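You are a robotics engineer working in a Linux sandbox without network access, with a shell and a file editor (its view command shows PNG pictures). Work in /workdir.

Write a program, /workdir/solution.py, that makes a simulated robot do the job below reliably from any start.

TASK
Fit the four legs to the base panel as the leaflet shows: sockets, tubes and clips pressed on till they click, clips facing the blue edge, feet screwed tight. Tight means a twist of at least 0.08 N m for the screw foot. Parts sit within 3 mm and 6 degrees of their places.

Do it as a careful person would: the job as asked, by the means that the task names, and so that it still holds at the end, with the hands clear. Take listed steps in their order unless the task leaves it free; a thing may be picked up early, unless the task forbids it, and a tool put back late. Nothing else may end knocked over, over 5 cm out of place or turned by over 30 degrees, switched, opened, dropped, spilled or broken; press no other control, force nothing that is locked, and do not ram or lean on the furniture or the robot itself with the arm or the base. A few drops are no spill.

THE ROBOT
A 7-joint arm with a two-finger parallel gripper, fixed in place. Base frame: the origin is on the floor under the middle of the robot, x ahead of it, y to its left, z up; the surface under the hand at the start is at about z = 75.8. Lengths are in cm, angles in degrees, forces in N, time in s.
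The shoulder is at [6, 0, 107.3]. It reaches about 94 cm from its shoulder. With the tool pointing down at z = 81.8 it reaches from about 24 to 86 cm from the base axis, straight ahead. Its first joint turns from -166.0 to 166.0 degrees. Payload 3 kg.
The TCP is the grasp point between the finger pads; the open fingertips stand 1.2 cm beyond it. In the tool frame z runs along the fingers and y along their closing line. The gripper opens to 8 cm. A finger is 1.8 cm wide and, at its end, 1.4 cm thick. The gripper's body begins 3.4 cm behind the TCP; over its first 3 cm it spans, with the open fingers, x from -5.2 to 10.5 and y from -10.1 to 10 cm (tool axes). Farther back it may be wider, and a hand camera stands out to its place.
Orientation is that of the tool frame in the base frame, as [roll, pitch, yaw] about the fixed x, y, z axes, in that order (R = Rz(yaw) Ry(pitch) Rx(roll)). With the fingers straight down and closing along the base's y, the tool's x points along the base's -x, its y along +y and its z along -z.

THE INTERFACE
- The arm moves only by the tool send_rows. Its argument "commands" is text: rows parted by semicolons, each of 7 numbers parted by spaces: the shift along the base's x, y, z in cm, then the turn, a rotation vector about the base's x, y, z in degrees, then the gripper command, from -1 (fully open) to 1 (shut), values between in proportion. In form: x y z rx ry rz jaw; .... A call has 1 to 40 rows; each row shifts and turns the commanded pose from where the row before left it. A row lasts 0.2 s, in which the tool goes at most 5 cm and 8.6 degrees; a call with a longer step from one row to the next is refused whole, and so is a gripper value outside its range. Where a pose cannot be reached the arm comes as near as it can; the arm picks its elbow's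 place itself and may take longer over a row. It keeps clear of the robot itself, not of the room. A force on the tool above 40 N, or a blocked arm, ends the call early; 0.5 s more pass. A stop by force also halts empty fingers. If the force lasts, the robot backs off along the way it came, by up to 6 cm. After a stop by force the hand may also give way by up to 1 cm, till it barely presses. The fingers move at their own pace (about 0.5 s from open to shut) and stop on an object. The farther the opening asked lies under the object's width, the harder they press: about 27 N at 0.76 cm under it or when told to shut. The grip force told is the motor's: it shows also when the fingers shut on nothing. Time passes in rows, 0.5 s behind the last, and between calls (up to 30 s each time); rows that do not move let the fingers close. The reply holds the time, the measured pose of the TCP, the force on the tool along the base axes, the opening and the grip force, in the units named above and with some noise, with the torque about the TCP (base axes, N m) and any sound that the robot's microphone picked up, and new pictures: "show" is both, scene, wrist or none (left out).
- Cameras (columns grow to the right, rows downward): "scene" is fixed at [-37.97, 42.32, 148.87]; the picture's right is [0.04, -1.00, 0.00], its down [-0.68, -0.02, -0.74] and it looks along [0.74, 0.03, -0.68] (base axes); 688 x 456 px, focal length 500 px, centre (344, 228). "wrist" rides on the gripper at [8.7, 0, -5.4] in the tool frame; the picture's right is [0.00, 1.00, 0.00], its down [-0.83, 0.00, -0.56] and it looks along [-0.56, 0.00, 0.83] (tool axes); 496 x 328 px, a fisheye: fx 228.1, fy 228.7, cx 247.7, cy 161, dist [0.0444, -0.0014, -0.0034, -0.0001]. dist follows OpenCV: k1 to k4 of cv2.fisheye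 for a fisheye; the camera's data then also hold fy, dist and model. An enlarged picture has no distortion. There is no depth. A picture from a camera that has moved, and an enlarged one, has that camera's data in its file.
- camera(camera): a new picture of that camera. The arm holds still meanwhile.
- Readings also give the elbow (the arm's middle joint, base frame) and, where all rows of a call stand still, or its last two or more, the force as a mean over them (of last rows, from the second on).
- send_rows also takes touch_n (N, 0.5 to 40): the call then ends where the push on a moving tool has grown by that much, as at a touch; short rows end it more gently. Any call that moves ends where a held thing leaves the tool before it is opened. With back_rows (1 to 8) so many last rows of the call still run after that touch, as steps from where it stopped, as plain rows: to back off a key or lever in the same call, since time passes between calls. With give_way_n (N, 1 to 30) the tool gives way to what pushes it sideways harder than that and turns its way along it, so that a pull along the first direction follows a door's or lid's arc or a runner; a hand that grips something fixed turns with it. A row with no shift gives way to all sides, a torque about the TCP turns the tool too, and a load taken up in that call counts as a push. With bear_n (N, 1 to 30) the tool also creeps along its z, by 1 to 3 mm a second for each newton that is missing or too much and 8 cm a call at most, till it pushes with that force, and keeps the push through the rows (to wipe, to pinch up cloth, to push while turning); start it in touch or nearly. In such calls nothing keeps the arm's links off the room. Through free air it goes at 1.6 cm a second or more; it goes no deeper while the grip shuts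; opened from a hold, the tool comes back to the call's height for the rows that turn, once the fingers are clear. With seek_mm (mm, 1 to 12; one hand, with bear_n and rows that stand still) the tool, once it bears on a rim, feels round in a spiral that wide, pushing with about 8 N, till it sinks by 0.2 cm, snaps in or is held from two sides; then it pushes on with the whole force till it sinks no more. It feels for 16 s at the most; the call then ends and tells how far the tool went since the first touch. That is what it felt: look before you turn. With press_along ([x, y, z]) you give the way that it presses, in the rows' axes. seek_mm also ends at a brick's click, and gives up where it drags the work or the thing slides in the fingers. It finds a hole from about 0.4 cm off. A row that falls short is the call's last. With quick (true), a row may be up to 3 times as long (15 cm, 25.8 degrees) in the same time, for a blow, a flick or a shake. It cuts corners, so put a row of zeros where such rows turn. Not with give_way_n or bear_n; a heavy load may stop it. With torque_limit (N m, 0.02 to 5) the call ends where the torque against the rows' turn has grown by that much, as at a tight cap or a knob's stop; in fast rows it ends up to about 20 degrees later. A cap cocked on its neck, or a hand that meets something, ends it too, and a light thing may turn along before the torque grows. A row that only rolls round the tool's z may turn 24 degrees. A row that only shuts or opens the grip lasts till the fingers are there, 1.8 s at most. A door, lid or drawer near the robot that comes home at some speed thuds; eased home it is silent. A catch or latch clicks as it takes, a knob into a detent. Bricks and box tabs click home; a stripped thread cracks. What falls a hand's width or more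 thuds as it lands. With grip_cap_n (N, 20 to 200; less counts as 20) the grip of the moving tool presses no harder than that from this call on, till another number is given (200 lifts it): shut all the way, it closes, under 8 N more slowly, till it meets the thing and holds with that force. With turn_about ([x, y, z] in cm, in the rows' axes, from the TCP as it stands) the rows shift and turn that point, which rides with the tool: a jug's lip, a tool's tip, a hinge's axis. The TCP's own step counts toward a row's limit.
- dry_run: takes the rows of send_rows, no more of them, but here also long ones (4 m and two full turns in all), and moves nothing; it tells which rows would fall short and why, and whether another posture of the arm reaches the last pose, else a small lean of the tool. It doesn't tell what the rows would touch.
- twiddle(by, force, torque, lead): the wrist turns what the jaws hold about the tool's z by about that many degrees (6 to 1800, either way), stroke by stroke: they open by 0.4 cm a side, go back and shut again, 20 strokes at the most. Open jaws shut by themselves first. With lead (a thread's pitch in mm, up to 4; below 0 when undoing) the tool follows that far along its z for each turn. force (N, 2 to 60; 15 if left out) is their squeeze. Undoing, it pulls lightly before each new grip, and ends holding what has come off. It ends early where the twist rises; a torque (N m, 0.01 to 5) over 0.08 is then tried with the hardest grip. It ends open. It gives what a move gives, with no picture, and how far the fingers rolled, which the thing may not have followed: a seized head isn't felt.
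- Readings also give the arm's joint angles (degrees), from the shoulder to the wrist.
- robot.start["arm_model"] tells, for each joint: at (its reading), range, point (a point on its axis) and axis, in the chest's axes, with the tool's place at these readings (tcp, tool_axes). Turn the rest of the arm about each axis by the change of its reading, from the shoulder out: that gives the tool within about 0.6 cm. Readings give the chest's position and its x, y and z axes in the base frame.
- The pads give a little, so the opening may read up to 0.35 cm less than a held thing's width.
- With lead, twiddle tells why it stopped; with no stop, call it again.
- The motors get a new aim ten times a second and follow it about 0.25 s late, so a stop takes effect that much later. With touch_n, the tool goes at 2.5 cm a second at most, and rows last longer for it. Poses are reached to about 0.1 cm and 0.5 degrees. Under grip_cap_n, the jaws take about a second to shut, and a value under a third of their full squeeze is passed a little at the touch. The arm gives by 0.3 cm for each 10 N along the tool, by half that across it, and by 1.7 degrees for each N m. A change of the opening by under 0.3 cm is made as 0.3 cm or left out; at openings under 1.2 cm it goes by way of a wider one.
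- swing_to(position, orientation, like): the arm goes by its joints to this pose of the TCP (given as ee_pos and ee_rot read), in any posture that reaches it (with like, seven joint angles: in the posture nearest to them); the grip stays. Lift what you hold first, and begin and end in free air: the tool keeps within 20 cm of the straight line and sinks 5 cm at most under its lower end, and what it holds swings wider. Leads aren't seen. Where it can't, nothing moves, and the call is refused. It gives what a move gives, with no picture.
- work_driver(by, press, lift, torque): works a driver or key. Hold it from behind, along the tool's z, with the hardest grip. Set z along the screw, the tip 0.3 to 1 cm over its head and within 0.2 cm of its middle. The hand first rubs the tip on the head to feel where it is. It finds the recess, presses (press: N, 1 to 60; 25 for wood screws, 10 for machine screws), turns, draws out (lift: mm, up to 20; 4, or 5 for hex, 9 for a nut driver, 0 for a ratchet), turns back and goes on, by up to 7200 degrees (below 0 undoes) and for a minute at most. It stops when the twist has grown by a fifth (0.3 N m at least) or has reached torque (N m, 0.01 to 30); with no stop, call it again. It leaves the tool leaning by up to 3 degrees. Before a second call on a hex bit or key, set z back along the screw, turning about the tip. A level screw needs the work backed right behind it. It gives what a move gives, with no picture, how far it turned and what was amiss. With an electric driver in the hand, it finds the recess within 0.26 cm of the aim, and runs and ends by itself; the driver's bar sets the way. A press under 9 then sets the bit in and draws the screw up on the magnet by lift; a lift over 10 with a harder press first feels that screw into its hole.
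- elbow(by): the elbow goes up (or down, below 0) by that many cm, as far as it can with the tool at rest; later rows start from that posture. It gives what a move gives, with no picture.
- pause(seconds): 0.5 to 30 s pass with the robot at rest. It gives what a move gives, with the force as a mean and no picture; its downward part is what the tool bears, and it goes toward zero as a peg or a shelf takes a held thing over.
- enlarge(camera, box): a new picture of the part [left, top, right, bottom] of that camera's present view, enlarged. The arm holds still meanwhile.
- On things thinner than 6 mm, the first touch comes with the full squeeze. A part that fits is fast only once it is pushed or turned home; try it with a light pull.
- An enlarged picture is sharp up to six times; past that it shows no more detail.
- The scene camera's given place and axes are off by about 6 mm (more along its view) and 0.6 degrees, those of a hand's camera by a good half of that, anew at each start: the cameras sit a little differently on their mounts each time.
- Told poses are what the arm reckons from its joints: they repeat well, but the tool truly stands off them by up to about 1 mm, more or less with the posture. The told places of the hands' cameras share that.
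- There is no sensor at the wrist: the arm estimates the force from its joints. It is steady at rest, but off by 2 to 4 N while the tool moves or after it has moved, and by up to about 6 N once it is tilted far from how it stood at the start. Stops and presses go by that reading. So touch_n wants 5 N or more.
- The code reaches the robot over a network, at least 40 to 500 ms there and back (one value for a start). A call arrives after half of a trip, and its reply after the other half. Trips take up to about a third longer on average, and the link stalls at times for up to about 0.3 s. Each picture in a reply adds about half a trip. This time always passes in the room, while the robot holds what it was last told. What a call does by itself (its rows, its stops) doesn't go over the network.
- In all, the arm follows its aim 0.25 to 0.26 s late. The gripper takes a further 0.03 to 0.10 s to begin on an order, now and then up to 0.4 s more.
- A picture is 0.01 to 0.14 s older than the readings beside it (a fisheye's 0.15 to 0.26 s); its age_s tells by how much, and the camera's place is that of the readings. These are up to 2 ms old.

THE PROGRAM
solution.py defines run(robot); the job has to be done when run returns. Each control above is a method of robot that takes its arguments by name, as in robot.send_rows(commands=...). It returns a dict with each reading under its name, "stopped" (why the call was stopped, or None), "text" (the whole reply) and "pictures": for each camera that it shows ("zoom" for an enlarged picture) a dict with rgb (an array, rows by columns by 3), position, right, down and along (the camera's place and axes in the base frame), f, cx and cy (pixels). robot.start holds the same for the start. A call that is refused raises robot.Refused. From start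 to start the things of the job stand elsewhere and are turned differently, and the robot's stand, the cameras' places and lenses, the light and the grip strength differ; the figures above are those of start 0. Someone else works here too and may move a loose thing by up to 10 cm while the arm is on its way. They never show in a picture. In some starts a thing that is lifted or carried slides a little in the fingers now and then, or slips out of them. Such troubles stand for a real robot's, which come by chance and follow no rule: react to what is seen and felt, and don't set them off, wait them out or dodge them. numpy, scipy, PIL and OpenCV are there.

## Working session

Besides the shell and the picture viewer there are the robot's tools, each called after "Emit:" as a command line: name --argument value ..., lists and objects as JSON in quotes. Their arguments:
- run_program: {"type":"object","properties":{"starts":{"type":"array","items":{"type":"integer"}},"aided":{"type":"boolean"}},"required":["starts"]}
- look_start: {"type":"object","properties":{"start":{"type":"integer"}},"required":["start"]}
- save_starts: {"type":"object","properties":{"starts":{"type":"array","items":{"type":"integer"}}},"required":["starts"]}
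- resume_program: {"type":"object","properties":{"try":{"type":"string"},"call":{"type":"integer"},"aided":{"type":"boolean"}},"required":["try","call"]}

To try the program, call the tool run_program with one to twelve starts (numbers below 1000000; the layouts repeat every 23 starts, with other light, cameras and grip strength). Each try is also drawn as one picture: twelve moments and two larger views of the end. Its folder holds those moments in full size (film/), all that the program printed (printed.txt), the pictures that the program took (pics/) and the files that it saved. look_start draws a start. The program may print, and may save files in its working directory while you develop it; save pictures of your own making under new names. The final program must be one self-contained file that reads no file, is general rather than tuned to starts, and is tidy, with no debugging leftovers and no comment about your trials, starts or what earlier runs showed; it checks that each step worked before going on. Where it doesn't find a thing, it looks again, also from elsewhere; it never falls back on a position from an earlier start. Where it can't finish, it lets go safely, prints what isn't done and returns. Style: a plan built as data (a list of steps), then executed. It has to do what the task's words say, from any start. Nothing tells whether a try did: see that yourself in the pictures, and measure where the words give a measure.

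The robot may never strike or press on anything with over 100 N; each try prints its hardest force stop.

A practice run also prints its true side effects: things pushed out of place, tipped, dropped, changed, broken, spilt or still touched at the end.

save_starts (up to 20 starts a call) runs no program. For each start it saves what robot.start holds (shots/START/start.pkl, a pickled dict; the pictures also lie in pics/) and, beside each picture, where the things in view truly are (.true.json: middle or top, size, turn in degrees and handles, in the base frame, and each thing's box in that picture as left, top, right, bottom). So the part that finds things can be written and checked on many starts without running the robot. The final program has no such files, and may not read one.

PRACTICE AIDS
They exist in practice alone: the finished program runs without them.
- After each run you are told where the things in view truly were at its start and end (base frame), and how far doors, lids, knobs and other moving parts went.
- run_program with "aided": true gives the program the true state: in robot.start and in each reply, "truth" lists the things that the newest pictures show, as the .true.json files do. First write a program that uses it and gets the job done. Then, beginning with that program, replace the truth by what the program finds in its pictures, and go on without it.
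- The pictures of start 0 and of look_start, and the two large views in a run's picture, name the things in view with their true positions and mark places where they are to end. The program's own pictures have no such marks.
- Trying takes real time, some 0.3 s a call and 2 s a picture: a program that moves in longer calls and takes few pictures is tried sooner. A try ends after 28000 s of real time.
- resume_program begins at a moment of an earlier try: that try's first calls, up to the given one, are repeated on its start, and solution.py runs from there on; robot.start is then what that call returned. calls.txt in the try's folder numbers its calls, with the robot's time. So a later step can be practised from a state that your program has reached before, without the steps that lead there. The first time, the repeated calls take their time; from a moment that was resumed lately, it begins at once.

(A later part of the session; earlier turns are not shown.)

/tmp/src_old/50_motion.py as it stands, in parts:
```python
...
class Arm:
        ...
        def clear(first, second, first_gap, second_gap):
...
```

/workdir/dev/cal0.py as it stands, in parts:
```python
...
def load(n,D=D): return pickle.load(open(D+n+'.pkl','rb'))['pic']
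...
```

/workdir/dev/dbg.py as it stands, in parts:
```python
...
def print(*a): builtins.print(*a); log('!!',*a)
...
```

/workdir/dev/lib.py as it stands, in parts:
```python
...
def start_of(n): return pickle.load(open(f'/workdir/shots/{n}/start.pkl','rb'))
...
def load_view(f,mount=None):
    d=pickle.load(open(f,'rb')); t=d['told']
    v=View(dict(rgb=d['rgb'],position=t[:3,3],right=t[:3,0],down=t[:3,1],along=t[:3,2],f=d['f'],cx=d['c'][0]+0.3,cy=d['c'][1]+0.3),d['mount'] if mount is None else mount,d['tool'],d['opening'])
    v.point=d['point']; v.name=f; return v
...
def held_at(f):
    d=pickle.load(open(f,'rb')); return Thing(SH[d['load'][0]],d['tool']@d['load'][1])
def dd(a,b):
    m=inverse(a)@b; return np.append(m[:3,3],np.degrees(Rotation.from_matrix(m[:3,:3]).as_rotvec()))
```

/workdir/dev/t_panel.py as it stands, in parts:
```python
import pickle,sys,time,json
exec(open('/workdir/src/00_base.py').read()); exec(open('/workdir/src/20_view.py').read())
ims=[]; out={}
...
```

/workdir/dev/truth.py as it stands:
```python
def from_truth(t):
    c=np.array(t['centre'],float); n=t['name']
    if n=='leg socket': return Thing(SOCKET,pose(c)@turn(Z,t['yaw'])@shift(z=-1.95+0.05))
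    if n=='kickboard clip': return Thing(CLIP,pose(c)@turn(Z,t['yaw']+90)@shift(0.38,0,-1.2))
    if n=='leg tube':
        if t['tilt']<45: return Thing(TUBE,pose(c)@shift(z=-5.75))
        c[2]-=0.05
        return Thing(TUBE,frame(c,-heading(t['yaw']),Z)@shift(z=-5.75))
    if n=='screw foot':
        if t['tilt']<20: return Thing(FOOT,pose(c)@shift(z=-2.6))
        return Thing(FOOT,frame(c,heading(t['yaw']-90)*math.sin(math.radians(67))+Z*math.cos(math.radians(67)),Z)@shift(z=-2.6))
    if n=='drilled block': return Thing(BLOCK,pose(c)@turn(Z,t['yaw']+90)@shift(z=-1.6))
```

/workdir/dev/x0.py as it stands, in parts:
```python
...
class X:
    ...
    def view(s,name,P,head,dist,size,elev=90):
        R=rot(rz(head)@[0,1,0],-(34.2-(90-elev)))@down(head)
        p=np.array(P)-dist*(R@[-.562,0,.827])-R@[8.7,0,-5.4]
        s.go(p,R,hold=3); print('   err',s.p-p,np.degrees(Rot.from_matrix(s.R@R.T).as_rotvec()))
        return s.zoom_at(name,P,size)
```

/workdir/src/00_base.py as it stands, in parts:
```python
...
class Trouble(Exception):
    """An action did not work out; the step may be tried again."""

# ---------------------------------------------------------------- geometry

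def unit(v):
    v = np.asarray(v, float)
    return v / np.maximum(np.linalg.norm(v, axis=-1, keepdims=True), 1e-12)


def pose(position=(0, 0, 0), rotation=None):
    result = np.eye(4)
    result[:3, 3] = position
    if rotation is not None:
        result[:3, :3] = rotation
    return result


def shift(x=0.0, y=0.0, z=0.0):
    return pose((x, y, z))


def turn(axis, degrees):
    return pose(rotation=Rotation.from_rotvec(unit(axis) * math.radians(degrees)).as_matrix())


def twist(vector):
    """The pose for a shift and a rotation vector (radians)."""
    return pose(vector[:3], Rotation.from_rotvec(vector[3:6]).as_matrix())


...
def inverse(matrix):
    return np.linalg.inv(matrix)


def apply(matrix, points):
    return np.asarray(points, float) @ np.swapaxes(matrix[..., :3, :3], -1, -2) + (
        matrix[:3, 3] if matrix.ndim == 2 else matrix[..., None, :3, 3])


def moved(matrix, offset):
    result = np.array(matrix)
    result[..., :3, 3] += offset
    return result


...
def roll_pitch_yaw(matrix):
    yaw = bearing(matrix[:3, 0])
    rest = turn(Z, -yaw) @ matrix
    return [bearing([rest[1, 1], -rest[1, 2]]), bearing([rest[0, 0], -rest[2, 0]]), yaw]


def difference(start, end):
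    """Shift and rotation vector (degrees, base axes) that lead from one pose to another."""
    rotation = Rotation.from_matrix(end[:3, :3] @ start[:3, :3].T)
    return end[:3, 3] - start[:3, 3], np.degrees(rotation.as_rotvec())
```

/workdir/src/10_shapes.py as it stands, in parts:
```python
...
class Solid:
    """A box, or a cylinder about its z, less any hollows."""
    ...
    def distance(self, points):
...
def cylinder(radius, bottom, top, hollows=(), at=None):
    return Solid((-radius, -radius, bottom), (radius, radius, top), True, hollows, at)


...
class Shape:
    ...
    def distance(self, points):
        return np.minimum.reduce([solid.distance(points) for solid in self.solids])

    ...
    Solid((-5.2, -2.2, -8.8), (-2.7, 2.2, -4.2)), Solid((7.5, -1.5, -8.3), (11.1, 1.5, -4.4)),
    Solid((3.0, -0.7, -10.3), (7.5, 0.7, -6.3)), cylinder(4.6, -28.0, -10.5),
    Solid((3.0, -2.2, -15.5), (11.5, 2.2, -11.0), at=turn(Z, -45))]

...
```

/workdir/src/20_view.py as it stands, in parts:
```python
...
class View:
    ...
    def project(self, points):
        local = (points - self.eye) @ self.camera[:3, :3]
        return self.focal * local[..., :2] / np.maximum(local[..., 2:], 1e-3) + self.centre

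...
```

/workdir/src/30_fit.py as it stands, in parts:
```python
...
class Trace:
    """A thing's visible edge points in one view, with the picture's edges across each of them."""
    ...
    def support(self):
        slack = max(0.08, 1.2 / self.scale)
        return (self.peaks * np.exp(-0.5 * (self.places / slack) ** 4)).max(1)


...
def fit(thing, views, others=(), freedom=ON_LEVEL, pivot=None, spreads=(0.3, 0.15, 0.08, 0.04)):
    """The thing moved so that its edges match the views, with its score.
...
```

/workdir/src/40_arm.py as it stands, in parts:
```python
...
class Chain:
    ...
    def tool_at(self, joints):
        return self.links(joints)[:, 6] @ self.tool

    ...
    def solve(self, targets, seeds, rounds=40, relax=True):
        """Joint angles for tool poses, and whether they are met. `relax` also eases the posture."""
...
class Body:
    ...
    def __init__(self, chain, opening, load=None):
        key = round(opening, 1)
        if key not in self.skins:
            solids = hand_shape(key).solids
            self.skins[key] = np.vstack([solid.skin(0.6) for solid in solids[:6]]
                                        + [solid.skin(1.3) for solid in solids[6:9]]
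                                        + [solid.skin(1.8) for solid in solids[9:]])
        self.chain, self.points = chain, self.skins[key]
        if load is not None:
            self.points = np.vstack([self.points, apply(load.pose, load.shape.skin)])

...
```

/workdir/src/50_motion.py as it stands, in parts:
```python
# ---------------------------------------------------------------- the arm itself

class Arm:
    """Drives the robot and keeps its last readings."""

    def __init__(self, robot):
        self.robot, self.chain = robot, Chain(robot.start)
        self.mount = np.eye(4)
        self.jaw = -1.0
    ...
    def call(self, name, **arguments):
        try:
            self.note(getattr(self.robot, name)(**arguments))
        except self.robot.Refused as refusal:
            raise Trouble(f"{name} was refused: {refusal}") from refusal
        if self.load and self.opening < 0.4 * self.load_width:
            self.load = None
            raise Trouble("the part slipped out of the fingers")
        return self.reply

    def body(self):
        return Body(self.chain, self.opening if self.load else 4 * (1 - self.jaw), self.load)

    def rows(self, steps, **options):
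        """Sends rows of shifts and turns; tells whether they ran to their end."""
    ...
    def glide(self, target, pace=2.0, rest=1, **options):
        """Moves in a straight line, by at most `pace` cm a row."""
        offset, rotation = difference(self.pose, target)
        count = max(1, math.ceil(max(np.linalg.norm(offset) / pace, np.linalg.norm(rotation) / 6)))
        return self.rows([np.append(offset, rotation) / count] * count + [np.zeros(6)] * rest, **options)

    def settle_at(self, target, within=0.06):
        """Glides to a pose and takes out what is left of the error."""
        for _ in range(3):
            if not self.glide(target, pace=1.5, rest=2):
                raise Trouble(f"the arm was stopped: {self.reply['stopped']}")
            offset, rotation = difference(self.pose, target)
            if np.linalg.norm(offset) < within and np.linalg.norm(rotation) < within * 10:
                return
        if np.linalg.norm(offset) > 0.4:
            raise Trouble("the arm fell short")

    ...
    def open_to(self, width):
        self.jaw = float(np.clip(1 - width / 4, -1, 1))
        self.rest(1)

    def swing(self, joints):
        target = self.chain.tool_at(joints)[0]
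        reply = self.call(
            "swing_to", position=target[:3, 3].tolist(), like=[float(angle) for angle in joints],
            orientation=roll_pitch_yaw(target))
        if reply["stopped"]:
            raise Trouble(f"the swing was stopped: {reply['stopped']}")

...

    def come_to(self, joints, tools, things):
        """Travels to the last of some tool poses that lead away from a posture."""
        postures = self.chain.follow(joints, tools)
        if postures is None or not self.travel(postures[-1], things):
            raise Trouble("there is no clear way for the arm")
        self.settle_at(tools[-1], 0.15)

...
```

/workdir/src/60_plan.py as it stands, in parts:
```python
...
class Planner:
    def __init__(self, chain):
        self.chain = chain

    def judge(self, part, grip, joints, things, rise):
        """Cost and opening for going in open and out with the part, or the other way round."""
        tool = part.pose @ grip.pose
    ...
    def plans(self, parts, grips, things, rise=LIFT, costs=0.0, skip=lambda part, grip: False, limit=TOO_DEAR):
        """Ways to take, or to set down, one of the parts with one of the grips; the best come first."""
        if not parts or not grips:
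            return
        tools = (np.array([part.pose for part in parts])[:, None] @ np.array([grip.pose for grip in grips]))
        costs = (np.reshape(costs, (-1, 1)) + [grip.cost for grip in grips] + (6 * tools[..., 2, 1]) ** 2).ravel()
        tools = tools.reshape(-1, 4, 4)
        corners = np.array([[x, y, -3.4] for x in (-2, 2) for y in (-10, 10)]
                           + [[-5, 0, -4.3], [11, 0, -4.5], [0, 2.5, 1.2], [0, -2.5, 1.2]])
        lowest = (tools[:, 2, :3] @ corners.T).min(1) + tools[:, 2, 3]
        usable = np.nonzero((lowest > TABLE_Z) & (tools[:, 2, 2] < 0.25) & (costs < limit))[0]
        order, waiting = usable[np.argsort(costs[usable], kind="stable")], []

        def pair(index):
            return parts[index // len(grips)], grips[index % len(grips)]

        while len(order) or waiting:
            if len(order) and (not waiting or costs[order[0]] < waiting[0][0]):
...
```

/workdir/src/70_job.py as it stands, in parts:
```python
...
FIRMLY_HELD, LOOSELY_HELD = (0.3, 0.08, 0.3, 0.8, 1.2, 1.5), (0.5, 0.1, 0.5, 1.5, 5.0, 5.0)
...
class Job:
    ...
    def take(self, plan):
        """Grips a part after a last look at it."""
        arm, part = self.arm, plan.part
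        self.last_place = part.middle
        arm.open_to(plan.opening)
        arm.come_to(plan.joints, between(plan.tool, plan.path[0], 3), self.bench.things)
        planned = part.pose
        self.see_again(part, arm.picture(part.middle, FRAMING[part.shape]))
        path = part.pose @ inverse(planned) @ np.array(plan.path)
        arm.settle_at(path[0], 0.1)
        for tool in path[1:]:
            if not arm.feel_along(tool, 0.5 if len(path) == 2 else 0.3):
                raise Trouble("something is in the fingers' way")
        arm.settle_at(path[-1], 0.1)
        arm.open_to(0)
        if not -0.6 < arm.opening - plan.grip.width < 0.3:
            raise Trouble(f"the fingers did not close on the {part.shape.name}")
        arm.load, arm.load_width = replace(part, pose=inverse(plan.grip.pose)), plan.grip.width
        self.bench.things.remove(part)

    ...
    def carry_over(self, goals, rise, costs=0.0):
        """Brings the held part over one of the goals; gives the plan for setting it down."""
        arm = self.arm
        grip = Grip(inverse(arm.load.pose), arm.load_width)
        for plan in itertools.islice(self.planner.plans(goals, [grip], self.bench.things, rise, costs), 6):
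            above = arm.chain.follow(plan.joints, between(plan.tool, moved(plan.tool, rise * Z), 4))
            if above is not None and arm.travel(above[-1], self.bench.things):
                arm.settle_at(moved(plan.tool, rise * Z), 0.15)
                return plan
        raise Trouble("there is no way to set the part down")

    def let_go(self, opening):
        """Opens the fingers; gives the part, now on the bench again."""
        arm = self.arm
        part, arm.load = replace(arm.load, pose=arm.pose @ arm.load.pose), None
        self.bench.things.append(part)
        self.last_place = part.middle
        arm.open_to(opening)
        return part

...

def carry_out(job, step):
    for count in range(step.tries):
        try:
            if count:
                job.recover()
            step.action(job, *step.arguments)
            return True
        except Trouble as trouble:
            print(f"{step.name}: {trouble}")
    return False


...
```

```bash
cd /workdir; cat dev/lib.py dev/t_plan.py; grep -h -o 'dq [0-9.]*' runs/014_start*/log.txt | awk '{print int($2)}' | sort -n | uniq -c | tr '\n' ';'; grep -h refused runs/014*/log.txt | cut -c1-400
```

```text
import glob, pickle, json, sys, time, os
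exec(''.join(open(f).read()+'\n\n' for f in sorted(glob.glob('/workdir/src/*.py'))))
np.set_printoptions(precision=2, suppress=True, linewidth=200)
exec(open('/workdir/dev/truth.py').read())
def start_of(n): return pickle.load(open(f'/workdir/shots/{n}/start.pkl','rb'))
def truth_of(n):
    out=[]
    for c in ('scene','wrist'):
        d=json.load(open(f'/workdir/shots/{n}/pics/000_{c}.true.json'))
        for t in (d if isinstance(d,list) else d.get('things',d)):
            if not any(o['name']==t['name'] and np.linalg.norm(np.subtract(o['centre'],t['centre']))<0.5 for o in out): out.append(t)
    return out
def load_view(f,mount=None):
    d=pickle.load(open(f,'rb')); t=d['told']
    v=View(dict(rgb=d['rgb'],position=t[:3,3],right=t[:3,0],down=t[:3,1],along=t[:3,2],f=d['f'],cx=d['c'][0]+0.3,cy=d['c'][1]+0.3),d['mount'] if mount is None else mount,d['tool'],d['opening'])
    v.point=d['point']; v.name=f; return v
def survey_of(n,run='011'):
    d=f'/workdir/runs/{run}_start{n}'; cal=pickle.load(open(d+'/cal.pkl','rb'))
    return cal,[load_view(f,cal['mount']) for f in sorted(glob.glob(d+'/v*.pkl'))]
def draw(view,things,others=(),k=1,gamma=0.7,mask=True,crop=None):
    im=(255*(view.rgb/255.)**gamma).astype(np.uint8); im=cv2.resize(im,None,fx=k,fy=k,interpolation=cv2.INTER_CUBIC)
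    if mask:
        cs,_=cv2.findContours(np.isinf(view.hand_depth).astype(np.uint8),cv2.RETR_LIST,cv2.CHAIN_APPROX_NONE); cv2.drawContours(im,[(c*k).astype(int) for c in cs],-1,(0,120,255),1)
    for t in things:
        tr=Trace(t,view,[o for o in others if o is not t],0.15)
        if len(tr.points):
            for p,s,c in zip((view.project(tr.points)+.5)*k-.5,tr.support(),tr.contour):
                cv2.circle(im,tuple(int(x) for x in np.round(p*8)),10,((0,255,0) if c else (0,255,255)) if s>0.4 else ((255,0,0) if c else (255,0,255)),-1,cv2.LINE_AA,3)
    if crop is not None:
        c=view.project(crop[0])*k; h=int(crop[1]*view.focal/view.depth(crop[0])*k); im=cv2.getRectSubPix(im,(2*h,2*h),(float(c[0]),float(c[1])))
    return im
def sheet(ims,cols,size,out='/tmp/m.png',labels=None):
    o=[]
    for i,a in enumerate(ims):
        s=size/max(a.shape[:2]); a=cv2.resize(a,None,fx=s,fy=s,interpolation=cv2.INTER_AREA if s<1 else cv2.INTER_LINEAR)
        b=np.zeros((size,size,3),np.uint8); a=a[:size,:size]; b[:a.shape[0],:a.shape[1]]=a
        if labels: cv2.putText(b,str(labels[i]),(4,14),0,0.45,(255,255,0),1,cv2.LINE_AA)
        o.append(b)
    while len(o)%cols: o.append(o[0]*0)
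    cv2.imwrite(out,np.vstack([np.hstack(o[i:i+cols]) for i in range(0,len(o),cols)])[...,::-1])
SH={s.name:s for s in (SOCKET,TUBE,CLIP,FOOT,BLOCK,PANEL,WALLS,LEAFLET)}
def layout_of(n): return [Thing(SH[a],p,fitted=a in('panel','walls')) for a,p in pickle.load(open(f'/workdir/dev/layout{n}.pkl','rb'))]
def topmap(things,shoulder,k=5,extra=()):
    P=things[0].pose; im=np.full((95*k,134*k,3),200,np.uint8)
    px=lambda p:(lambda q:np.stack([(67-q[...,1])*k,(60-q[...,0])*k],-1))(apply(inverse(P),p))
    col=dict(socket=(90,90,90),tube=(0,0,0),clip=(255,255,255),foot=(0,0,120),block=(200,140,60),panel=(220,160,80),leaflet=(150,200,150))
    cv2.rectangle(im,(2*k,6*k),(132*k,81*k),(0,0,0),1)
    for t in things:
        if t.shape is WALLS: continue
        for p in px(apply(t.pose,t.shape.skin)): cv2.circle(im,tuple(int(x) for x in p),1,col[t.shape.name],-1)
    for r in (80,85,90): cv2.circle(im,tuple(int(x) for x in px(shoulder)),r*k,(255,0,0),1)
    for pts,c in extra:
        for p in px(pts): cv2.circle(im,tuple(int(x) for x in p),1,c,-1)
    return im
SH['holes']=HOLES
def things_at(f):
    d=pickle.load(open(f,'rb')); return [Thing(SH[a],p,fitted=k) for a,p,k in d['things'] if a in SH]
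def P6(p,r): return pose(p,Rotation.from_euler('xyz',r,degrees=True).as_matrix())
def held_at(f):
    d=pickle.load(open(f,'rb')); return Thing(SH[d['load'][0]],d['tool']@d['load'][1])
def dd(a,b):
    m=inverse(a)@b; return np.append(m[:3,3],np.degrees(Rotation.from_matrix(m[:3,:3]).as_rotvec()))
exec(open('/workdir/dev/lib.py').read())
class R:
    def __init__(s,n): s.start=start_of(n)
for n in map(int,sys.argv[1:]):
    job=Job(R(n)); things=layout_of(n); job.bench=b=Bench(things[0].pose); b.things+=things[2:]; pl=job.planner; ch=pl.chain
    out=[]; T0=time.time()
    for shape,legs in ((SOCKET,range(4)),(TUBE,range(4)),(CLIP,(2,3)),(FOOT,range(4))):
        for leg in legs:
            goal=job.seat_of(shape,leg); parts=job.loose(shape)
            if not parts: b.things.append(replace(goal,fitted=True)); continue
            t0=time.time(); finals=pl.fitting_grips(goal,b.things,SEATS[shape].rise); tf=time.time()-t0
            p=min(parts,key=lambda t:np.linalg.norm(t.middle-goal.middle)); r=np.hypot(*(p.middle-ch.shoulder)[:2]); os_=[]
            for flip in ((0,1) if shape is TUBE and abs(p.pose[2,2])<.5 else (0,)):
                if flip: p.pose=turned_over(p.pose)
                t0=time.time(); k=None if job.is_pinned(p,b.things) else next(pl.picks(p,finals,b.things),None)
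                if k: o='%s%.0f%s'%(shape.name[0],k.cost,'+shove' if len(k.path)>2 else '')+(str(k.grip.kind).replace(' ','') if shape is CLIP else '')
                else:
                    got=[]; job.take=lambda plan:got.append(plan); job.lift=lambda h:0; job.set_down=lambda s:got.append(s[0])
                    ok=job.prepare(p,finals)
                    o='%s[r%.0f %s]'%(shape.name[0].upper(),r,'NOPICK' if not ok else ('stage' if got[0].part is p else 'move '+got[0].part.shape.name)+' %.0f'%got[0].cost+('+shove' if len(got[0].path)>2 else '')+' @%d,%d'%tuple(apply(inverse(b.panel.pose),got[1].middle)[:2]))
                if time.time()-t0+tf>8: o+='~%d+%ds'%(tf,time.time()-t0)
                os_.append(o)
            out.append('/'.join(os_)); p.pose=goal.pose; p.fitted=True
    print(n,' '.join(out),'%ds'%(time.time()-T0),flush=True)
    303 0;    179 1;     92 2;     42 3;     17 4;     14 5;      5 6;      5 7;      4 8;      2 9;      2 10;      6 11;      1 12;      2 13;      1 14;      1 15;      1 19;      1 22;      1 24;      1 85;!! press on the rear left tube: swing_to was refused: it found no way there; nothing moved
```

```bash
cd /workdir; cat src/20_view.py
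```

```text
# ---------------------------------------------------------------- pictures

class View:
    """One picture with its camera. `mount` corrects the told place of the camera."""

    def __init__(self, picture, mount=None, tool=None, opening=8.0):
        self.rgb = np.asarray(picture["rgb"])
        self.told = pose(picture["position"], np.column_stack(
            [picture["right"], picture["down"], picture["along"]]))
        self.focal = float(picture["f"])
        self.centre = np.array([picture["cx"], picture["cy"]], float) - 0.3
        self.tool, self.opening = tool, opening
        self.set_mount(np.eye(4) if mount is None else mount)
        smooth = cv2.GaussianBlur(self.rgb.astype(np.float32), (0, 0), 0.8)
        self.log_rgb = np.log(smooth + 12.0)

    def set_mount(self, mount):
        self.camera = self.told @ mount
        self.eye = self.camera[:3, 3]

    def project(self, points):
        local = (points - self.eye) @ self.camera[:3, :3]
        return self.focal * local[..., :2] / np.maximum(local[..., 2:], 1e-3) + self.centre

    def depth(self, points):
        return (points - self.eye) @ self.camera[:3, 2]

    def on_level(self, pixels, z):
        """Where the rays through these pixels meet the level z."""
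        flat = (np.atleast_2d(pixels) - self.centre) / self.focal
        rays = np.column_stack([flat, np.ones(len(flat))]) @ self.camera[:3, :3].T
        return self.eye + rays * ((z - self.eye[2]) / np.minimum(rays[:, 2], -1e-3))[:, None]

    def inside(self, pixels, border=3):
        rows, columns = self.rgb.shape[:2]
        return ((pixels > border) & (pixels < [columns - 1 - border, rows - 1 - border])).all(-1)

    @cached_property
    def hand_depth(self):
        """The depth of the hand at each pixel; infinite where it is not in the picture."""
        rows, columns = self.rgb.shape[:2]
        pixels = np.stack(np.meshgrid(np.arange(2, columns + 2, 4), np.arange(2, rows + 2, 4)), -1)
        rays = np.dstack([(pixels - self.centre) / self.focal, np.ones(pixels.shape[:2])]) @ self.camera[:3, :3].T
        hand = Thing(Shape("hand", hand_shape(self.opening).solids[:7]), self.tool)
        margin = 2 * int(self.focal * 0.004 + 1) + 1
        depth = minimum_filter(hand.hit(self.eye, rays), margin)
        return depth.repeat(4, 0).repeat(4, 1)[:rows, :columns].astype(np.float32)

    def shows(self, points):
        pixels, depth = self.project(points), self.depth(points)
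        inside = self.inside(pixels) & (depth > 1)
        columns, rows = np.moveaxis(np.where(inside[..., None], pixels, 0).astype(int), -1, 0)
        return inside & (depth < self.hand_depth[rows, columns] - 0.1)

    @cached_property
    def gradient(self):
        """The slope of brightness or warmth at sharp edges; soft shadows are left out."""
        best = np.zeros(self.rgb.shape[:2] + (2,), np.float32)
        for image in (self.log_rgb[..., 0], 0.8 * cv2.GaussianBlur(warmth(self.log_rgb), (0, 0), 0.7)):
            fine = np.dstack([cv2.Scharr(image, -1, 1, 0), cv2.Scharr(image, -1, 0, 1)]) / 32
            soft = cv2.GaussianBlur(fine, (0, 0), 3.0)
            share = ((fine - soft) * fine).sum(-1) / ((fine ** 2).sum(-1) + 1e-9)
            fine *= np.clip(1.8 * share, 0, 1)[..., None]
            best = np.where(((fine ** 2).sum(-1) > (best ** 2).sum(-1))[..., None], fine, best)
        return best

    @cached_property
    def faint(self):
        """The slope at which an edge counts by half."""
        return 0.006 + 4 * float(np.median(np.linalg.norm(self.gradient, axis=-1)))

    @cached_property
    def neutral(self):
        """The warmth of the bare table."""
        light = self.log_rgb[::4, ::4, 2]
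        return float(np.percentile(warmth(self.log_rgb[::4, ::4])[light > np.percentile(light, 75)], 30))

    def strength(self, slope):
        return slope ** 2 / (slope ** 2 + self.faint ** 2)

    @cached_property
    def edge_maps(self):
        """Nearness to edges, for 16 directions from dark to light and then for 8 of either sense."""
        size = np.linalg.norm(self.gradient, axis=-1) + 1e-9
        strength = self.strength(size) * np.isinf(self.hand_depth)
        maps = []
        for degrees in np.arange(16) * 22.5:
            along = np.maximum(self.gradient @ heading(degrees)[:2].astype(np.float32) / size, 0)
            edges = (255 * strength * np.clip(9 * along - 7.7, 0, 1)).astype(np.uint8)
            maps.append(cv2.GaussianBlur(cv2.dilate(edges, np.ones((2, 2))), (0, 0), 0.9))
        return np.array(maps + [np.maximum(maps[index], maps[index + 8]) for index in range(8)])


def sample(image, pixels):
    """Bilinear samples of an image at an array (rows, columns, 2) of places."""
    return cv2.remap(image, np.asarray(pixels, np.float32), None, cv2.INTER_LINEAR,
                     borderMode=cv2.BORDER_REPLICATE)


class Grid:
    """A level map; its rows run along the x of `origin` and its columns along the y."""

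    def __init__(self, origin, x_range, y_range, step):
        self.origin, self.step = origin, step
        self.xs, self.ys = np.arange(*x_range, step), np.arange(*y_range, step)
        self.local = np.stack(np.meshgrid(self.xs, self.ys, [0.0], indexing="ij"), -1)[:, :, 0]

    def points(self, z):
        points = apply(self.origin, self.local)
        points[..., 2] = z
        return points

    def place(self, row, column, z):
        return np.append(apply(self.origin, self.local[row, column])[:2], z)


def warmth(log_rgb):
    """High on wood, low on blue and whatever the brightness."""
    return log_rgb[..., 0] - log_rgb[..., 2]


def correlate(image, kernel):
    return cv2.filter2D(image.astype(np.float32), -1, kernel.astype(np.float32),
                        borderType=cv2.BORDER_CONSTANT)


def kernel_axes(radius, step, degrees=0.0):
    """Coordinates along and across a heading for the cells of a square kernel."""
    ticks = np.arange(-round(radius / step), round(radius / step) + 1) * step
    x, y = np.meshgrid(ticks, ticks, indexing="ij")
    c, s, _ = heading(degrees)
    return c * x + s * y, c * y - s * x


def averaging(mask):
    return mask / max(mask.sum(), 1)


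def guess_panel(view):
    """Rough pose of the panel, a wooden oblong with a blue edge, and how well it matches."""
    grid = Grid(np.eye(4), (-50, 110), (-100, 110), 0.5)
    points = grid.points(PANEL_Z)
    pixels = view.project(points)
    seen = view.inside(pixels) & (view.depth(points) > 5)
    colour = sample(view.log_rgb, pixels)
    reach = np.hypot(points[..., 0], points[..., 1])
    near = seen & (reach > 35) & (reach < 90)
    if near.sum() < 500:
        return None, 0.0
    tone, light = warmth(colour), colour.mean(-1)
    neutral = np.percentile(tone[near & (light > np.percentile(light[near], 60))], 30)
    wood = np.clip((tone - neutral - 0.2) / 0.2, 0, 1) * seen
    blue = np.clip((neutral - tone - 0.15) / 0.2, 0, 1) * seen
    best = (None, 0.0)
    for degrees in range(-180, 180, 4):
        u, v = kernel_axes(29, grid.step, degrees)
        top = (abs(u) < 13) & (abs(v) < 19.5)
        rim = (abs(u + 0.5) < 17.5) & (abs(v) < 23.5) & ((abs(u + 0.5) > 14.5) | (abs(v) > 21))
        edge = (abs(u + 14) < 1.0) & (abs(v) < 20)
        score = correlate(wood, averaging(top) - averaging(rim)) + correlate(blue, averaging(edge))
        score[(reach < 30) | (reach > 90)] = 0
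        row, column = np.unravel_index(score.argmax(), score.shape)
        if score[row, column] > best[1]:
            best = (pose(grid.place(row, column, PANEL_Z)) @ turn(Z, degrees), float(score[row, column]))
    return best


def dark_dots(view):
    """Middles (pixels) of the small dark spots on wood."""
    size = max(9, int(view.focal * 2.4 / (view.eye[2] - PANEL_Z)) | 1)
    around = cv2.medianBlur(view.rgb, size).astype(np.float32) + 1
    ratio = view.rgb[..., 0] / around[..., 0]
    spots = (ratio < 0.62) & (around[..., 0] > 1.3 * around[..., 2])
    count, labels, stats, _ = cv2.connectedComponentsWithStats(spots.astype(np.uint8))
    dots = []
    for label in range(1, count):
        if 4 < stats[label, cv2.CC_STAT_AREA] < 0.3 * size * size:
            rows, columns = np.nonzero(cv2.dilate((labels == label).astype(np.uint8), np.ones((3, 3))))
            weight = np.clip((0.85 - ratio[rows, columns]) / 0.3, 0, 1)
            dots.append([np.average(columns, weights=weight), np.average(rows, weights=weight)])
    return np.array(dots).reshape(-1, 2)


def match_holes(view, guess):
    """The panel pose near a guess that explains the most dark dots as holes, and their number."""
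    pixels = dark_dots(view)
    best = (guess, 0, 0.0)
    for depth in (-1.0, 0.0, 1.0) if len(pixels) >= 6 else ():
        dots = view.on_level(pixels, PANEL_Z + depth) - depth * Z
        tree = cKDTree(dots)
        for degrees in np.arange(-12, 12.1, 1.0):
            turned = guess @ turn(Z, degrees)
            holes = apply(turned, HOLE_PLACES)
            offsets = (dots[:, None] - holes).reshape(-1, 3)
            offsets = offsets[np.linalg.norm(offsets, axis=1) < 8]
            if len(offsets):
                misses = tree.query(holes + offsets[:, None])[0]
                votes = np.clip(1.2 - misses / 0.6, 0, 1).sum(1)
                top = votes.argmax()
                if votes[top] > best[2]:
                    best = (moved(turned, offsets[top]), int((misses[top] < 0.6).sum()), votes[top])
    return best[:2]


def calibrate(views, panel):
    """Camera mount and panel pose from the holes in several views, the residual and the count."""
    dots = [dark_dots(view) for view in views]
    state = np.zeros(10)

    def place(values):
        for view in views:
            view.set_mount(twist(values[:6]))
        return panel @ twist([*values[6:9], 0, 0, values[9]])

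    def residuals(values, pairs):
        holes = apply(place(values), HOLE_PLACES)
        errors = [(view.project(holes[index]) - pixels).ravel() for view, index, pixels in pairs]
        return np.concatenate(errors + [values[:3] * 0.3, values[3:6] * 15, values[8:9] * 40])

    for gate in (1.2, 0.5, 0.2):
        holes = apply(place(state), HOLE_PLACES)
        pairs = []
        for view, pixels in zip(views, dots):
            if len(pixels):
                distance, nearest = cKDTree(view.on_level(pixels, holes[0, 2])).query(holes)
                pairs.append((view, np.nonzero(distance < gate)[0], pixels[nearest[distance < gate]]))
        solution = least_squares(residuals, state, loss="soft_l1", f_scale=0.3, args=(pairs,))
        state = solution.x
    used = sum(len(index) >= 6 for _, index, _ in pairs)
    return twist(state[:6]), place(state), float(np.std(solution.fun)), used
```

```bash
cd /workdir; grep -h -B1 -E 'dq (1[0-9]|[2-9][0-9])\.' runs/014_start*/log.txt | cut -c1-250; head -c 600 runs/014_start36/calls.txt; python - <<'EOF'
exec(open('/workdir/dev/lib.py').read())
s=start_of(0); print(s['arm_model']['range'])
EOF
```

```text
    541 send_ 1119.40 [32.95, 40.15, 95.77] [-178.9, 0.3, -113.8] F [-0.8, 0.9, -2.2] w 7.34 q    
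    542 swing 1121.20 [21.74, 45.91, 93.55] [-179.9, 6.2, -111.0] F [0.8, -1.7, -0.4] w 7.34 q [38, -1, 33, 144, 0, 31, 2] dq 24.5  
--
    7 swing 13.00 [35.94, 28.5, 91.4] [-179.6, -10.7, -135.4] F [-1.2, -1.6, -0.2] w 7.99 q [51, -2, -8, 146, -1, 48, 0] dq 9.5  
    8 swing 15.40 [45.91, 16.46, 92.34] [179.9, -24.5, 120.1] F [-1.1, 1.1, -0.9] w 7.99 q [35, -2, -19, 145, 32, 48, 52] dq 19.5  
--
    37 picture [34.6 58.7 75.8] 24.00
    38 swing 67.60 [45.21, 40.3, 103.31] [-179.7, -24.2, 29.8] F [1.0, -0.6, -0.2] w 7.99 q [58, -3, -12, 136, -17, 24, -150] dq 12.0  
--
    163 swing 291.90 [18.15, 66.61, 86.66] [-171.7, 26.9, -47.7] F [-0.4, -0.6, 0.7] w 6.12 q [56, 34, 24, 114, 19, 13, -74] dq 2.4  
    164 swing 295.50 [5.86, 60.01, 84.78] [153.7, 18.8, -136.9] F [0.4, 1.7, 0.0] w 6.12 q [70, 29, 21, 134, 13, -13, 26] dq 14.1  
--
    1 swing 3.90 [40.4, 36.81, 102.23] [-174.3, -10.8, 179.1] F [0.0, -0.9, -1.1] w 8.00 q [56, 2, -10, 122, 4, 68, 44] dq 11.0  
--
    7 picture [44.9 29.7 75.8] 14
    8 swing 15.20 [45.23, 19.71, 92.05] [-178.6, -8.3, -179.7] F [0.1, -0.7, -0.5] w 8.00 q [36, 0, -10, 142, 3, 46, 23] dq 11.9  
--
    43 picture [66.  -2.  75.8] 24.00
    44 swing 67.80 [61.1, -21.01, 103.32] [-179.9, -24.1, -30.1] F [-0.5, -0.9, -0.9] w 8.00 q [-5, 1, -16, 132, -8, 24, -164] dq 15.4  
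--
    265 swing 472.60 [39.89, 1.82, 92.22] [134.4, -5.1, -108.1] F [-0.3, -0.9, -0.1] w 5.14 q [0, 6, -1, 135, 8, 84, -76] dq 0.2  
    266 swing 474.20 [37.51, -7.04, 88.44] [144.1, 11.7, -134.5] F [0.2, -0.5, 0.0] w 5.14 q [-12, 0, -12, 150, 24, 64, -90] dq 11.8  
--
bore 268 0.00 0.03
    269 swing 477.80 [39.21, 6.46, 88.41] [156.9, 18.7, -47.2] F [-0.7, -2.0, -0.3] w 5.14 q [5, 1, 5, 147, 2, 62, -128] dq 11.1  
    270 swing 479.80 [36.31, 22.31, 89.65] [162.7, 23.0, 39.6] F [0.5, -1.0, -0.8] w 5.14 q [21, 2, 22, 144, -19, 60, -167] dq 22.3  
--
    390 swing 764.90 [45.87, 35.94, 94.71] [-179.8, 0.2, -80.4] F [-0.4, -0.7, 0.1] w 7.34 q [39, 8, 3, 129, -1, 43, -57] dq 5.0  
    391 swing 767.10 [32.95, 32.94, 89.73] [179.7, -0.3, -19.9] F [0.6, -1.1, -0.5] w 7.34 q [41, -2, 10, 151, 0, 31, -109] dq 10.0  
--
    437 swing 914.60 [41.02, 3.55, 99.25] [-179.7, 0.0, -35.0] F [-0.7, -1.0, -0.5] w 5.27 q [7, -29, -2, 160, -1, 49, -139] dq 1.5  
    438 swing 917.40 [41.85, 34.89, 93.67] [-179.9, 0.1, 39.8] F [-0.1, -1.5, -2.1] w 5.24 q [33, 4, 12, 136, -1, 40, -175] dq 11.8  
--
    448 swing 934.50 [41.83, 35.03, 96.72] [179.4, -0.3, -65.1] F [0.9, -0.3, -0.9] w 7.04 q [32, 0, 13, 134, 0, 46, -70] dq 6.4  
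    449 swing 937.90 [41.8, 35.0, 96.7] [-179.9, -0.1, -170.2] F [-0.4, -1.2, 0.4] w 7.04 q [31, 0, 13, 135, 0, 45, 35] dq 13.1  
--
confirm 451 score 0.77 off [-0.    0.02 -0.04] [ 0.  -0.3 -0. ] TRUE-goal [0.02 0.02 0.03] yaw 30.0 tilt 0
    452 swing 941.20 [41.8, 35.0, 96.7] [-179.9, -0.2, -170.1] F [-0.5, -1.3, 0.4] w 7.04 q [31, 0, 13, 135, 0, 45, 34] dq 13.1  
--
    4 picture [50.5  7.5 75.8] 22
    5 swing 8.00 [47.28, 20.18, 92.31] [179.8, -24.3, -59.8] F [-0.6, -2.8, 1.0] w 8.02 q [21, 1, 11, 142, -36, 44, -60] dq 11.3  
--
    14 picture [64.7  4.3 75.8] 22
    15 swing 22.80 [59.68, -21.73, 101.28] [-169.3, -39.6, 14.3] F [-2.1, 2.5, -1.7] w 8.00 q [-21, 4, -7, 129, 60, 40, 89] dq 10.2  
--
    184 send_ 305.50 [80.73, 27.3, 79.0] [179.9, -0.1, -16.2] F [-0.2, -0.6, -2.6] w 3.04 q    
    185 swing 305.50 [80.73, 27.3, 79.0] [179.9, -0.1, -16.2] F [-0.2, -0.6, -2.6] w 3.04 q [20, 72, 0, 44, 0, 64, -144] dq 85.3  
1 0.1 s camera
2 3.1 s swing_to
3 5.0 s swing_to
4 5.9 s send_rows
5 6.1 s enlarge
6 9.0 s swing_to
7 9.9 s send_rows
8 10.1 s enlarge
9 12.8 s swing_to
10 15.4 s swing_to
11 16.2 s send_rows
12 16.4 s enlarge
13 18.8 s swing_to
14 19.6 s send_rows
15 19.8 s enlarge
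16 22.8 s swing_to
17 24.6 s swing_to
18 26.2 s send_rows
19 26.4 s enlarge
20 28.2 s swing_to
21 29.1 s send_rows
22 29.2 s enlarge
23 31.5 s swing_to
24 32.3 s send_rows
25 32.5 s enlarge
26 34.4 s swing_to
27 35.2 s send_rows
28 35.4 s enlarge
29 37.3 s swing_to
30 38.2 s send_rows
31 38.4 s enlarge
32 42.5 s swing_to
33 46.4 s [[-164.0, 164.0], [-99.0, 99.0], [-164.0, 164.0], [6.0, 174.0], [-164.0, 164.0], [-33.0, 179.0], [-209.0, 119.0]]
```

```bash
cd /workdir; python - <<'EOF'
import re
def sub(f,a,b,n=1):
    s=open(f).read(); assert s.count(a)>=1,(f,a); assert n!=1 or s.count(a)==1,(f,a,s.count(a)); open(f,'w').write(s.replace(a,b))
sub('src/10_shapes.py','''cylinder(4.6, -28.0, -10.5),
    Solid((3.0, -2.2, -15.5), (11.5, 2.2, -11.0), at=turn(Z, -45))]''','''Solid((-3.5, -9.1, -16.0), (3.5, 0, -10.0)),
    cylinder(4.6, -14.0, -10.0), cylinder(5.0, -28.0, -14.0)]''')
sub('src/00_base.py','''

# ---------------------------------------------------------------- geometry''','''

class Refusal(Trouble):
    """The robot refused a call; nothing has moved."""


# ---------------------------------------------------------------- geometry''')
f='src/50_motion.py'
sub(f,'raise Trouble(f"{name} was refused','raise Refusal(f"{name} was refused')
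sub(f,'''    def settle_at(self''','''    def mind_contact(self):
        """Gives way if a move through free air has run into something."""
        if self.reply["stopped"] or np.linalg.norm(self.force) > 12:
            self.rows([np.append(0.03 * self.force, np.zeros(3))] * 2 + [np.zeros(6)])
            raise Trouble("the hand ran into something")

    def settle_at(self''')
sub(f,'''            if not self.glide(target, pace=1.5, rest=2):
                raise Trouble(f"the arm was stopped: {self.reply['stopped']}")
''','''            upright = self.glide(target, pace=1.5, rest=2)
            self.mind_contact()
            if not upright:
                raise Trouble("the arm cannot hold the tool that way")
''')
s=open(f).read()
a=s.index('    def swing(self, joints):'); b=s.index('    def come_to(')
s=s[:a]+'''    def release(self, width):
        """Opens by little steps at first, so that the fingers do not jerk what they held."""
        for gap in (0.25, 0.6):
            self.open_to(min(self.load_width + gap, width))
        self.open_to(width)

    def swing(self, joints):
        """Goes to a posture by the joints, or else in rows along the same way."""
        target = self.chain.tool_at(joints)[0]
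        try:
            self.call("swing_to", position=target[:3, 3].tolist(), orientation=roll_pitch_yaw(target),
                      like=[float(angle) for angle in joints])
        except Refusal:
            count = int(np.abs(joints - self.joints).max() / 1.2) + 2
            tools = self.chain.tool_at(np.linspace(self.joints, joints, count))
            self.rows([np.append(*difference(*ends)) for ends in zip(tools, tools[1:])] + [np.zeros(6)])
            if np.abs(joints - self.joints).max() > 30:
                raise
        self.mind_contact()

    def travel(self, goal, things):
        """Swings to a posture; tells whether there was a clear way."""
        router = Router(self.body(), things, self.load and self.table)
        for margin, samples, stride in ROUTE_TIERS:
            postures = router.route(self.joints, goal, margin, samples)
            if postures is not None:
                for first, second in zip(postures, postures[1:]):
                    count = math.ceil((np.abs(second - first) / LONGEST_SWING).max() / stride - 0.01)
                    for joints in np.linspace(first, second, count + 1)[1:]:
                        self.swing(joints)
                return True
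        return False

'''+s[b:]
s=s.replace('''# ---------------------------------------------------------------- the arm itself
''','''# ---------------------------------------------------------------- the arm itself

LONGEST_SWING = np.array([40, 40, 60, 60, 70, 70, 170])

# Ever narrower routes: the gap to keep, the number of random stops to try, and the share of a full swing.
ROUTE_TIERS = ((2.0, 0, 1.0), (1.6, 30, 0.6), (0.8, 80, 0.3))

''')
open(f,'w').write(s)
f='src/40_arm.py'
sub(f,'''        self.chain, self.points = chain, self.skins[key]
''','''        self.chain, self.load, self.points = chain, load, self.skins[key]
''')
s=open(f).read().rstrip('\n')+'''


class Router:
    """Finds ways between postures. If a table is given, the load stays over it."""

    def __init__(self, body, things, table=None):
        self.body, self.chain, self.things, self.table = body, body.chain, things, table
        self.random = np.random.default_rng(0)

    def is_clear(self, ends, gaps, margin):
        """Whether the way between two postures keeps the margin, or gains it from ends that lack it."""
        tools = self.chain.tool_at(ends)
        length = np.linalg.norm(tools[1, :3, 3] - tools[0, :3, 3]) + 0.25 * np.abs(ends[1] - ends[0]).max()
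        count = int(length / (0.5 + margin)) + 2
        for share in sorted(np.arange(1, count) / count, key=lambda value: abs(value - 0.5)):
            joints = ends[0] + share * (ends[1] - ends[0])
            gained = gaps * 0.8 - 0.1 + 0.04 * margin ** 2 * length * np.array([share, 1 - share])
            if self.table and self.table.distance(apply(self.chain.tool_at(joints)[0], self.body.load.middle)) > 0:
                return False
            if self.body.gap(self.things, joints) < min(margin, *gained):
                return False
        return True

    def stops(self, ends, samples):
        """Postures around both ends of a way and its middle: higher up, farther in or out, and at random."""
        seeds = np.vstack([ends, ends.mean(0)])
        tools = self.chain.tool_at(seeds)
        inward = unit((self.chain.shoulder - tools[:, :3, 3]) * [1, 1, 0])
        steps = ((5, 0), (11, 0), (5, 7), (12, 10), (20, 3), (26, 16), (5, -7), (14, -12))
        targets = [moved(tools, up * Z + back * inward) for up, back in steps]
        for size in np.geomspace(1.5, 14, samples):
            step = size * self.random.normal([0, 0, 0.7, 0, 0, 0], [0.7, 0.7, 0.5, 0.025, 0.025, 0.025])
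            targets.append(moved(tools @ twist(step * [0, 0, 0, 1, 1, 1]), step[:3]))
        joints, met = self.chain.solve(np.vstack(targets), np.tile(seeds, (len(targets), 1)), 16, relax=False)
        return joints[met]

    def route(self, start, goal, margin, samples):
        """Postures that lead from the start to the goal, or None."""
        postures = np.array([start, goal])
        gaps = np.array([self.body.gap(self.things, joints) for joints in postures])
        if self.is_clear(postures, gaps, margin):
            return postures
        stops = self.stops(postures, samples)
        room = np.array([self.body.gap(self.things, joints) for joints in stops])
        postures, gaps = np.vstack([postures, stops[room > margin]]), np.append(gaps, room[room > margin])
        places = self.chain.tool_at(postures)[:, :3, 3]
        lengths = np.linalg.norm(places - places[:, None], axis=-1)
        lengths += 0.25 * np.abs(postures - postures[:, None]).max(-1)
        lengths += 4 + lengths ** 2 * samples / 1000
        lengths[0, 1] = lengths[1, 0] = np.inf
        passed = set()
        for _ in range(80 + 4 * samples):
            before = dijkstra(lengths, indices=1, return_predecessors=True)[1]
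            if before[0] < 0:
                break
            way = [0]
            while way[-1] != 1:
                way.append(before[way[-1]])
            for first, second in zip(way, way[1:]):
                if (first, second) not in passed and not self.is_clear(
                        postures[[first, second]], gaps[[first, second]], margin):
                    lengths[first, second] = lengths[second, first] = np.inf
                    break
                passed.add((first, second))
            else:
                return postures[way]
        return None
'''
open(f,'w').write(s)
f='src/60_plan.py'
sub(f,'''        self.chain = chain

''','''        self.chain = chain
        self.tried = []

''')
sub(f,'''        tools = tools.reshape(-1, 4, 4)
''','''        tools = tools.reshape(-1, 4, 4)
        for tool in self.tried:
            costs += 4 * (np.linalg.norm((tools - tool)[:, :3] * [3, 3, 3, 1], axis=(1, 2)) < 2)
''')
f='src/70_job.py'
sub(f,'''        self.last_place = part.middle
        arm.open_to(plan.opening)
''','''        self.last_place = part.middle
        self.planner.tried.append(plan.tool)
        arm.open_to(plan.opening)
''')
sub(f,'''            if above is not None and arm.travel(above[-1], self.bench.things):
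''','''            if above is not None and arm.travel(above[-1], self.bench.things):
                self.planner.tried.append(plan.tool)
''')
sub(f,'''        arm.open_to(opening)
        return part''','''        arm.release(opening)
        return part''')
sub(f,'''def carry_out(job, step):
''','''def carry_out(job, step):
    job.planner.tried.clear()
''')
EOF
cat dev/truth.py; cat dev/t_held.py
```

```text
def from_truth(t):
    c=np.array(t['centre'],float); n=t['name']
    if n=='leg socket': return Thing(SOCKET,pose(c)@turn(Z,t['yaw'])@shift(z=-1.95+0.05))
    if n=='kickboard clip': return Thing(CLIP,pose(c)@turn(Z,t['yaw']+90)@shift(0.38,0,-1.2))
    if n=='leg tube':
        if t['tilt']<45: return Thing(TUBE,pose(c)@shift(z=-5.75))
        c[2]-=0.05
        return Thing(TUBE,frame(c,-heading(t['yaw']),Z)@shift(z=-5.75))
    if n=='screw foot':
        if t['tilt']<20: return Thing(FOOT,pose(c)@shift(z=-2.6))
        return Thing(FOOT,frame(c,heading(t['yaw']-90)*math.sin(math.radians(67))+Z*math.cos(math.radians(67)),Z)@shift(z=-2.6))
    if n=='drilled block': return Thing(BLOCK,pose(c)@turn(Z,t['yaw']+90)@shift(z=-1.6))
exec(open('/workdir/dev/lib.py').read())
for f in sorted(glob.glob('/workdir/runs/013_start*/v*.pkl')):
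    d=pickle.load(open(f,'rb'))
    if d['load'] and d['load'][0] in sys.argv[1:]:
        v=load_view(f); h=held_at(f); out=[]
        for pr in ((0.3,0.06,0.3,1,3,4),(0.3,0.08,0.3,0.8,1.2,1.5)):
            r=fit(h,[v],(),pr,v.tool,(0.4,0.25,0.15,0.08,0.04)); out.append('%s %.2f'%(dd(v.tool,r.pose@inverse(h.pose)@v.tool).round(1),r.score))
        print(f[-17:],h.shape.name,*out, bore_contrast(r,TUBE_LENGTH,v,[]) if h.shape is TUBE else '')
```

```bash
cd /workdir; cat > dev/t_held2.py <<'EOF'
exec(open('/workdir/dev/lib.py').read())
def ev(thing,view):
    tr=Trace(thing,view,(),0.15)
    if not len(tr.points): return 0,0,0
    w=np.where(tr.contour,1.0,0.15 if thing.shape.shade=='black' else 0.7)
    px=view.project(tr.points)/tr.scale
    crowd=cKDTree(px).query_ball_point(px,0.2,return_length=True)
    w2=w/crowd
    return (w@tr.support())/(12+w.sum()),(w2@tr.support())/(12+w2.sum()),w2@tr.support()
for f in sorted(glob.glob('/workdir/runs/01[34]_start*/v*.pkl')):
    d=pickle.load(open(f,'rb'))
    if d['load'] and d['load'][0] in sys.argv[1:]:
        v=load_view(f); h=held_at(f); T=v.tool
        def fitted(slide,fr): return fit(replace(h,pose=T@slide@inverse(T)@h.pose),[v],(),fr,T,(0.4,0.25,0.15,0.08,0.04))
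        b=fitted(np.eye(4),FIRMLY_HELD)
        sl=[fitted(shift(x,0,z)@turn(Y,a),LOOSELY_HELD) for x,z,a in [(0,0,0)]+[s for k in (1,-1,2,-2) for s in k*np.diag([.6,.6,10])]]
        far=[s for s in sl if np.abs(dd(T,s.pose@inverse(b.pose)@T)/[.3,.3,.3,4,4,4]).max()>1] or [b]
        s=max(far,key=lambda t:t.score); s2=max(far,key=lambda t:ev(t,v)[1])
        print(f[-17:-4],h.shape.name[0],'nom %.2f %.2f %3.0f'%ev(b,v),'| far %.2f %.2f %3.0f'%ev(s,v),dd(T,s.pose@inverse(h.pose)@T).round(1)[[0,2,4]],'| %.2f'%ev(s2,v)[1],'<<<' if s.score>b.score else '',flush=True)
EOF
(python dev/t_held2.py clip socket > /tmp/h1.txt &  python dev/t_held2.py tube foot > /tmp/h2.txt; wait); grep -h '<<<' /tmp/h1.txt /tmp/h2.txt; grep ' c ' /tmp/h1.txt; wc -l /tmp/h?.txt
```

```text
start23/v0391 c nom 0.55 0.50  41 | far 0.64 0.33  15 [-0.2 -1.  21.3] | 0.33 <<<
start27/v0159 s nom 0.37 0.38  38 | far 0.65 0.63  64 [ 0.   1.4 -0.5] | 0.63 <<<
start27/v0415 c nom 0.65 0.64  78 | far 0.68 0.66  77 [0.1 0.1 7. ] | 0.66 <<<
start28/v0138 s nom 0.67 0.57  34 | far 0.72 0.53  31 [-0.1 -0.2 -5.5] | 0.53 <<<
start11/v0189 t nom 0.49 0.54  33 | far 0.51 0.53  28 [-0.5  0.4 -2.8] | 0.53 <<<
start11/v0219 t nom 0.58 0.58  30 | far 0.59 0.59  30 [-0.1 -0.2 -8.2] | 0.59 <<<
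start11/v0305 t nom 0.31 0.38  20 | far 0.53 0.52  27 [ 0.   0.1 22.3] | 0.52 <<<
start11/v0345 t nom 0.49 0.52  29 | far 0.54 0.56  31 [ 0.1 -0.3 -6.8] | 0.56 <<<
start23/v0518 f nom 0.62 0.60  34 | far 0.64 0.57  31 [-0.1  0.1 -9. ] | 0.57 <<<
start23/v0556 f nom 0.72 0.72  35 | far 0.74 0.70  37 [  0.3  -0.1 -20.1] | 0.74 <<<
start34/v0222 t nom 0.59 0.59  30 | far 0.60 0.60  31 [-0.1 -0.3 -8.4] | 0.60 <<<
start36/v0595 f nom 0.71 0.71  33 | far 0.73 0.71  37 [ 0.3 -0.  -7.3] | 0.71 <<<
_start1/v0357 c nom 0.83 0.82  96 | far 0.76 0.75  87 [-0.   0.1  4.9] | 0.75 
_start1/v0384 c nom 0.67 0.67  67 | far 0.30 0.30  26 [-0.2 -1.1  8.1] | 0.30 
_start1/v0403 c nom 0.79 0.79  96 | far 0.76 0.76  89 [0.1 0.  7.3] | 0.76 
start23/v0362 c nom 0.81 0.80  95 | far 0.53 0.56  70 [-0.2  0.1 16.2] | 0.56 
start23/v0391 c nom 0.55 0.50  41 | far 0.64 0.33  15 [-0.2 -1.  21.3] | 0.33 <<<
start23/v0421 c nom 0.79 0.79  91 | far 0.73 0.72  80 [-0.3  0.6  5.8] | 0.72 
start27/v0345 c nom 0.57 0.58  58 | far 0.43 0.41  35 [ 0.1 -0.   8.3] | 0.41 
start27/v0364 c nom 0.67 0.66  78 | far 0.62 0.61  71 [0.  0.1 6.3] | 0.61 
start27/v0396 c nom 0.59 0.59  59 | far 0.59 0.59  59 [-0.   0.  -0.3] | 0.59 
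start27/v0415 c nom 0.65 0.64  78 | far 0.68 0.66  77 [0.1 0.1 7. ] | 0.66 <<<
start28/v0355 c nom 0.75 0.73  76 | far 0.60 0.57  64 [ 0.   0.  -8.6] | 0.57 
start30/v0313 c nom 0.81 0.80  93 | far 0.59 0.59  70 [  0.3  -0.2 -18.1] | 0.60 
start30/v0342 c nom 0.82 0.79  92 | far 0.54 0.55  65 [  0.   -0.  -15.6] | 0.56 
start34/v0322 c nom 0.83 0.81  93 | far 0.66 0.68  78 [-0.3  0.1 -0.3] | 0.68 
start34/v0352 c nom 0.70 0.70  72 | far 0.41 0.29  16 [-0.3 -0.3 24.7] | 0.32 
start34/v0371 c nom 0.80 0.80  98 | far 0.74 0.73  86 [0.  0.  7.5] | 0.73 
start36/v0387 c nom 0.79 0.78  99 | far 0.65 0.67  80 [  0.2  -0.3 -11.4] | 0.67 
start36/v0418 c nom 0.49 0.46  40 | far 0.45 0.33  17 [-0.2 -0.8 17.8] | 0.37 
start36/v0439 c nom 0.80 0.79 101 | far 0.75 0.74  88 [0.  0.  7.7] | 0.74 
  51 /tmp/h1.txt
  68 /tmp/h2.txt
 119 total
```

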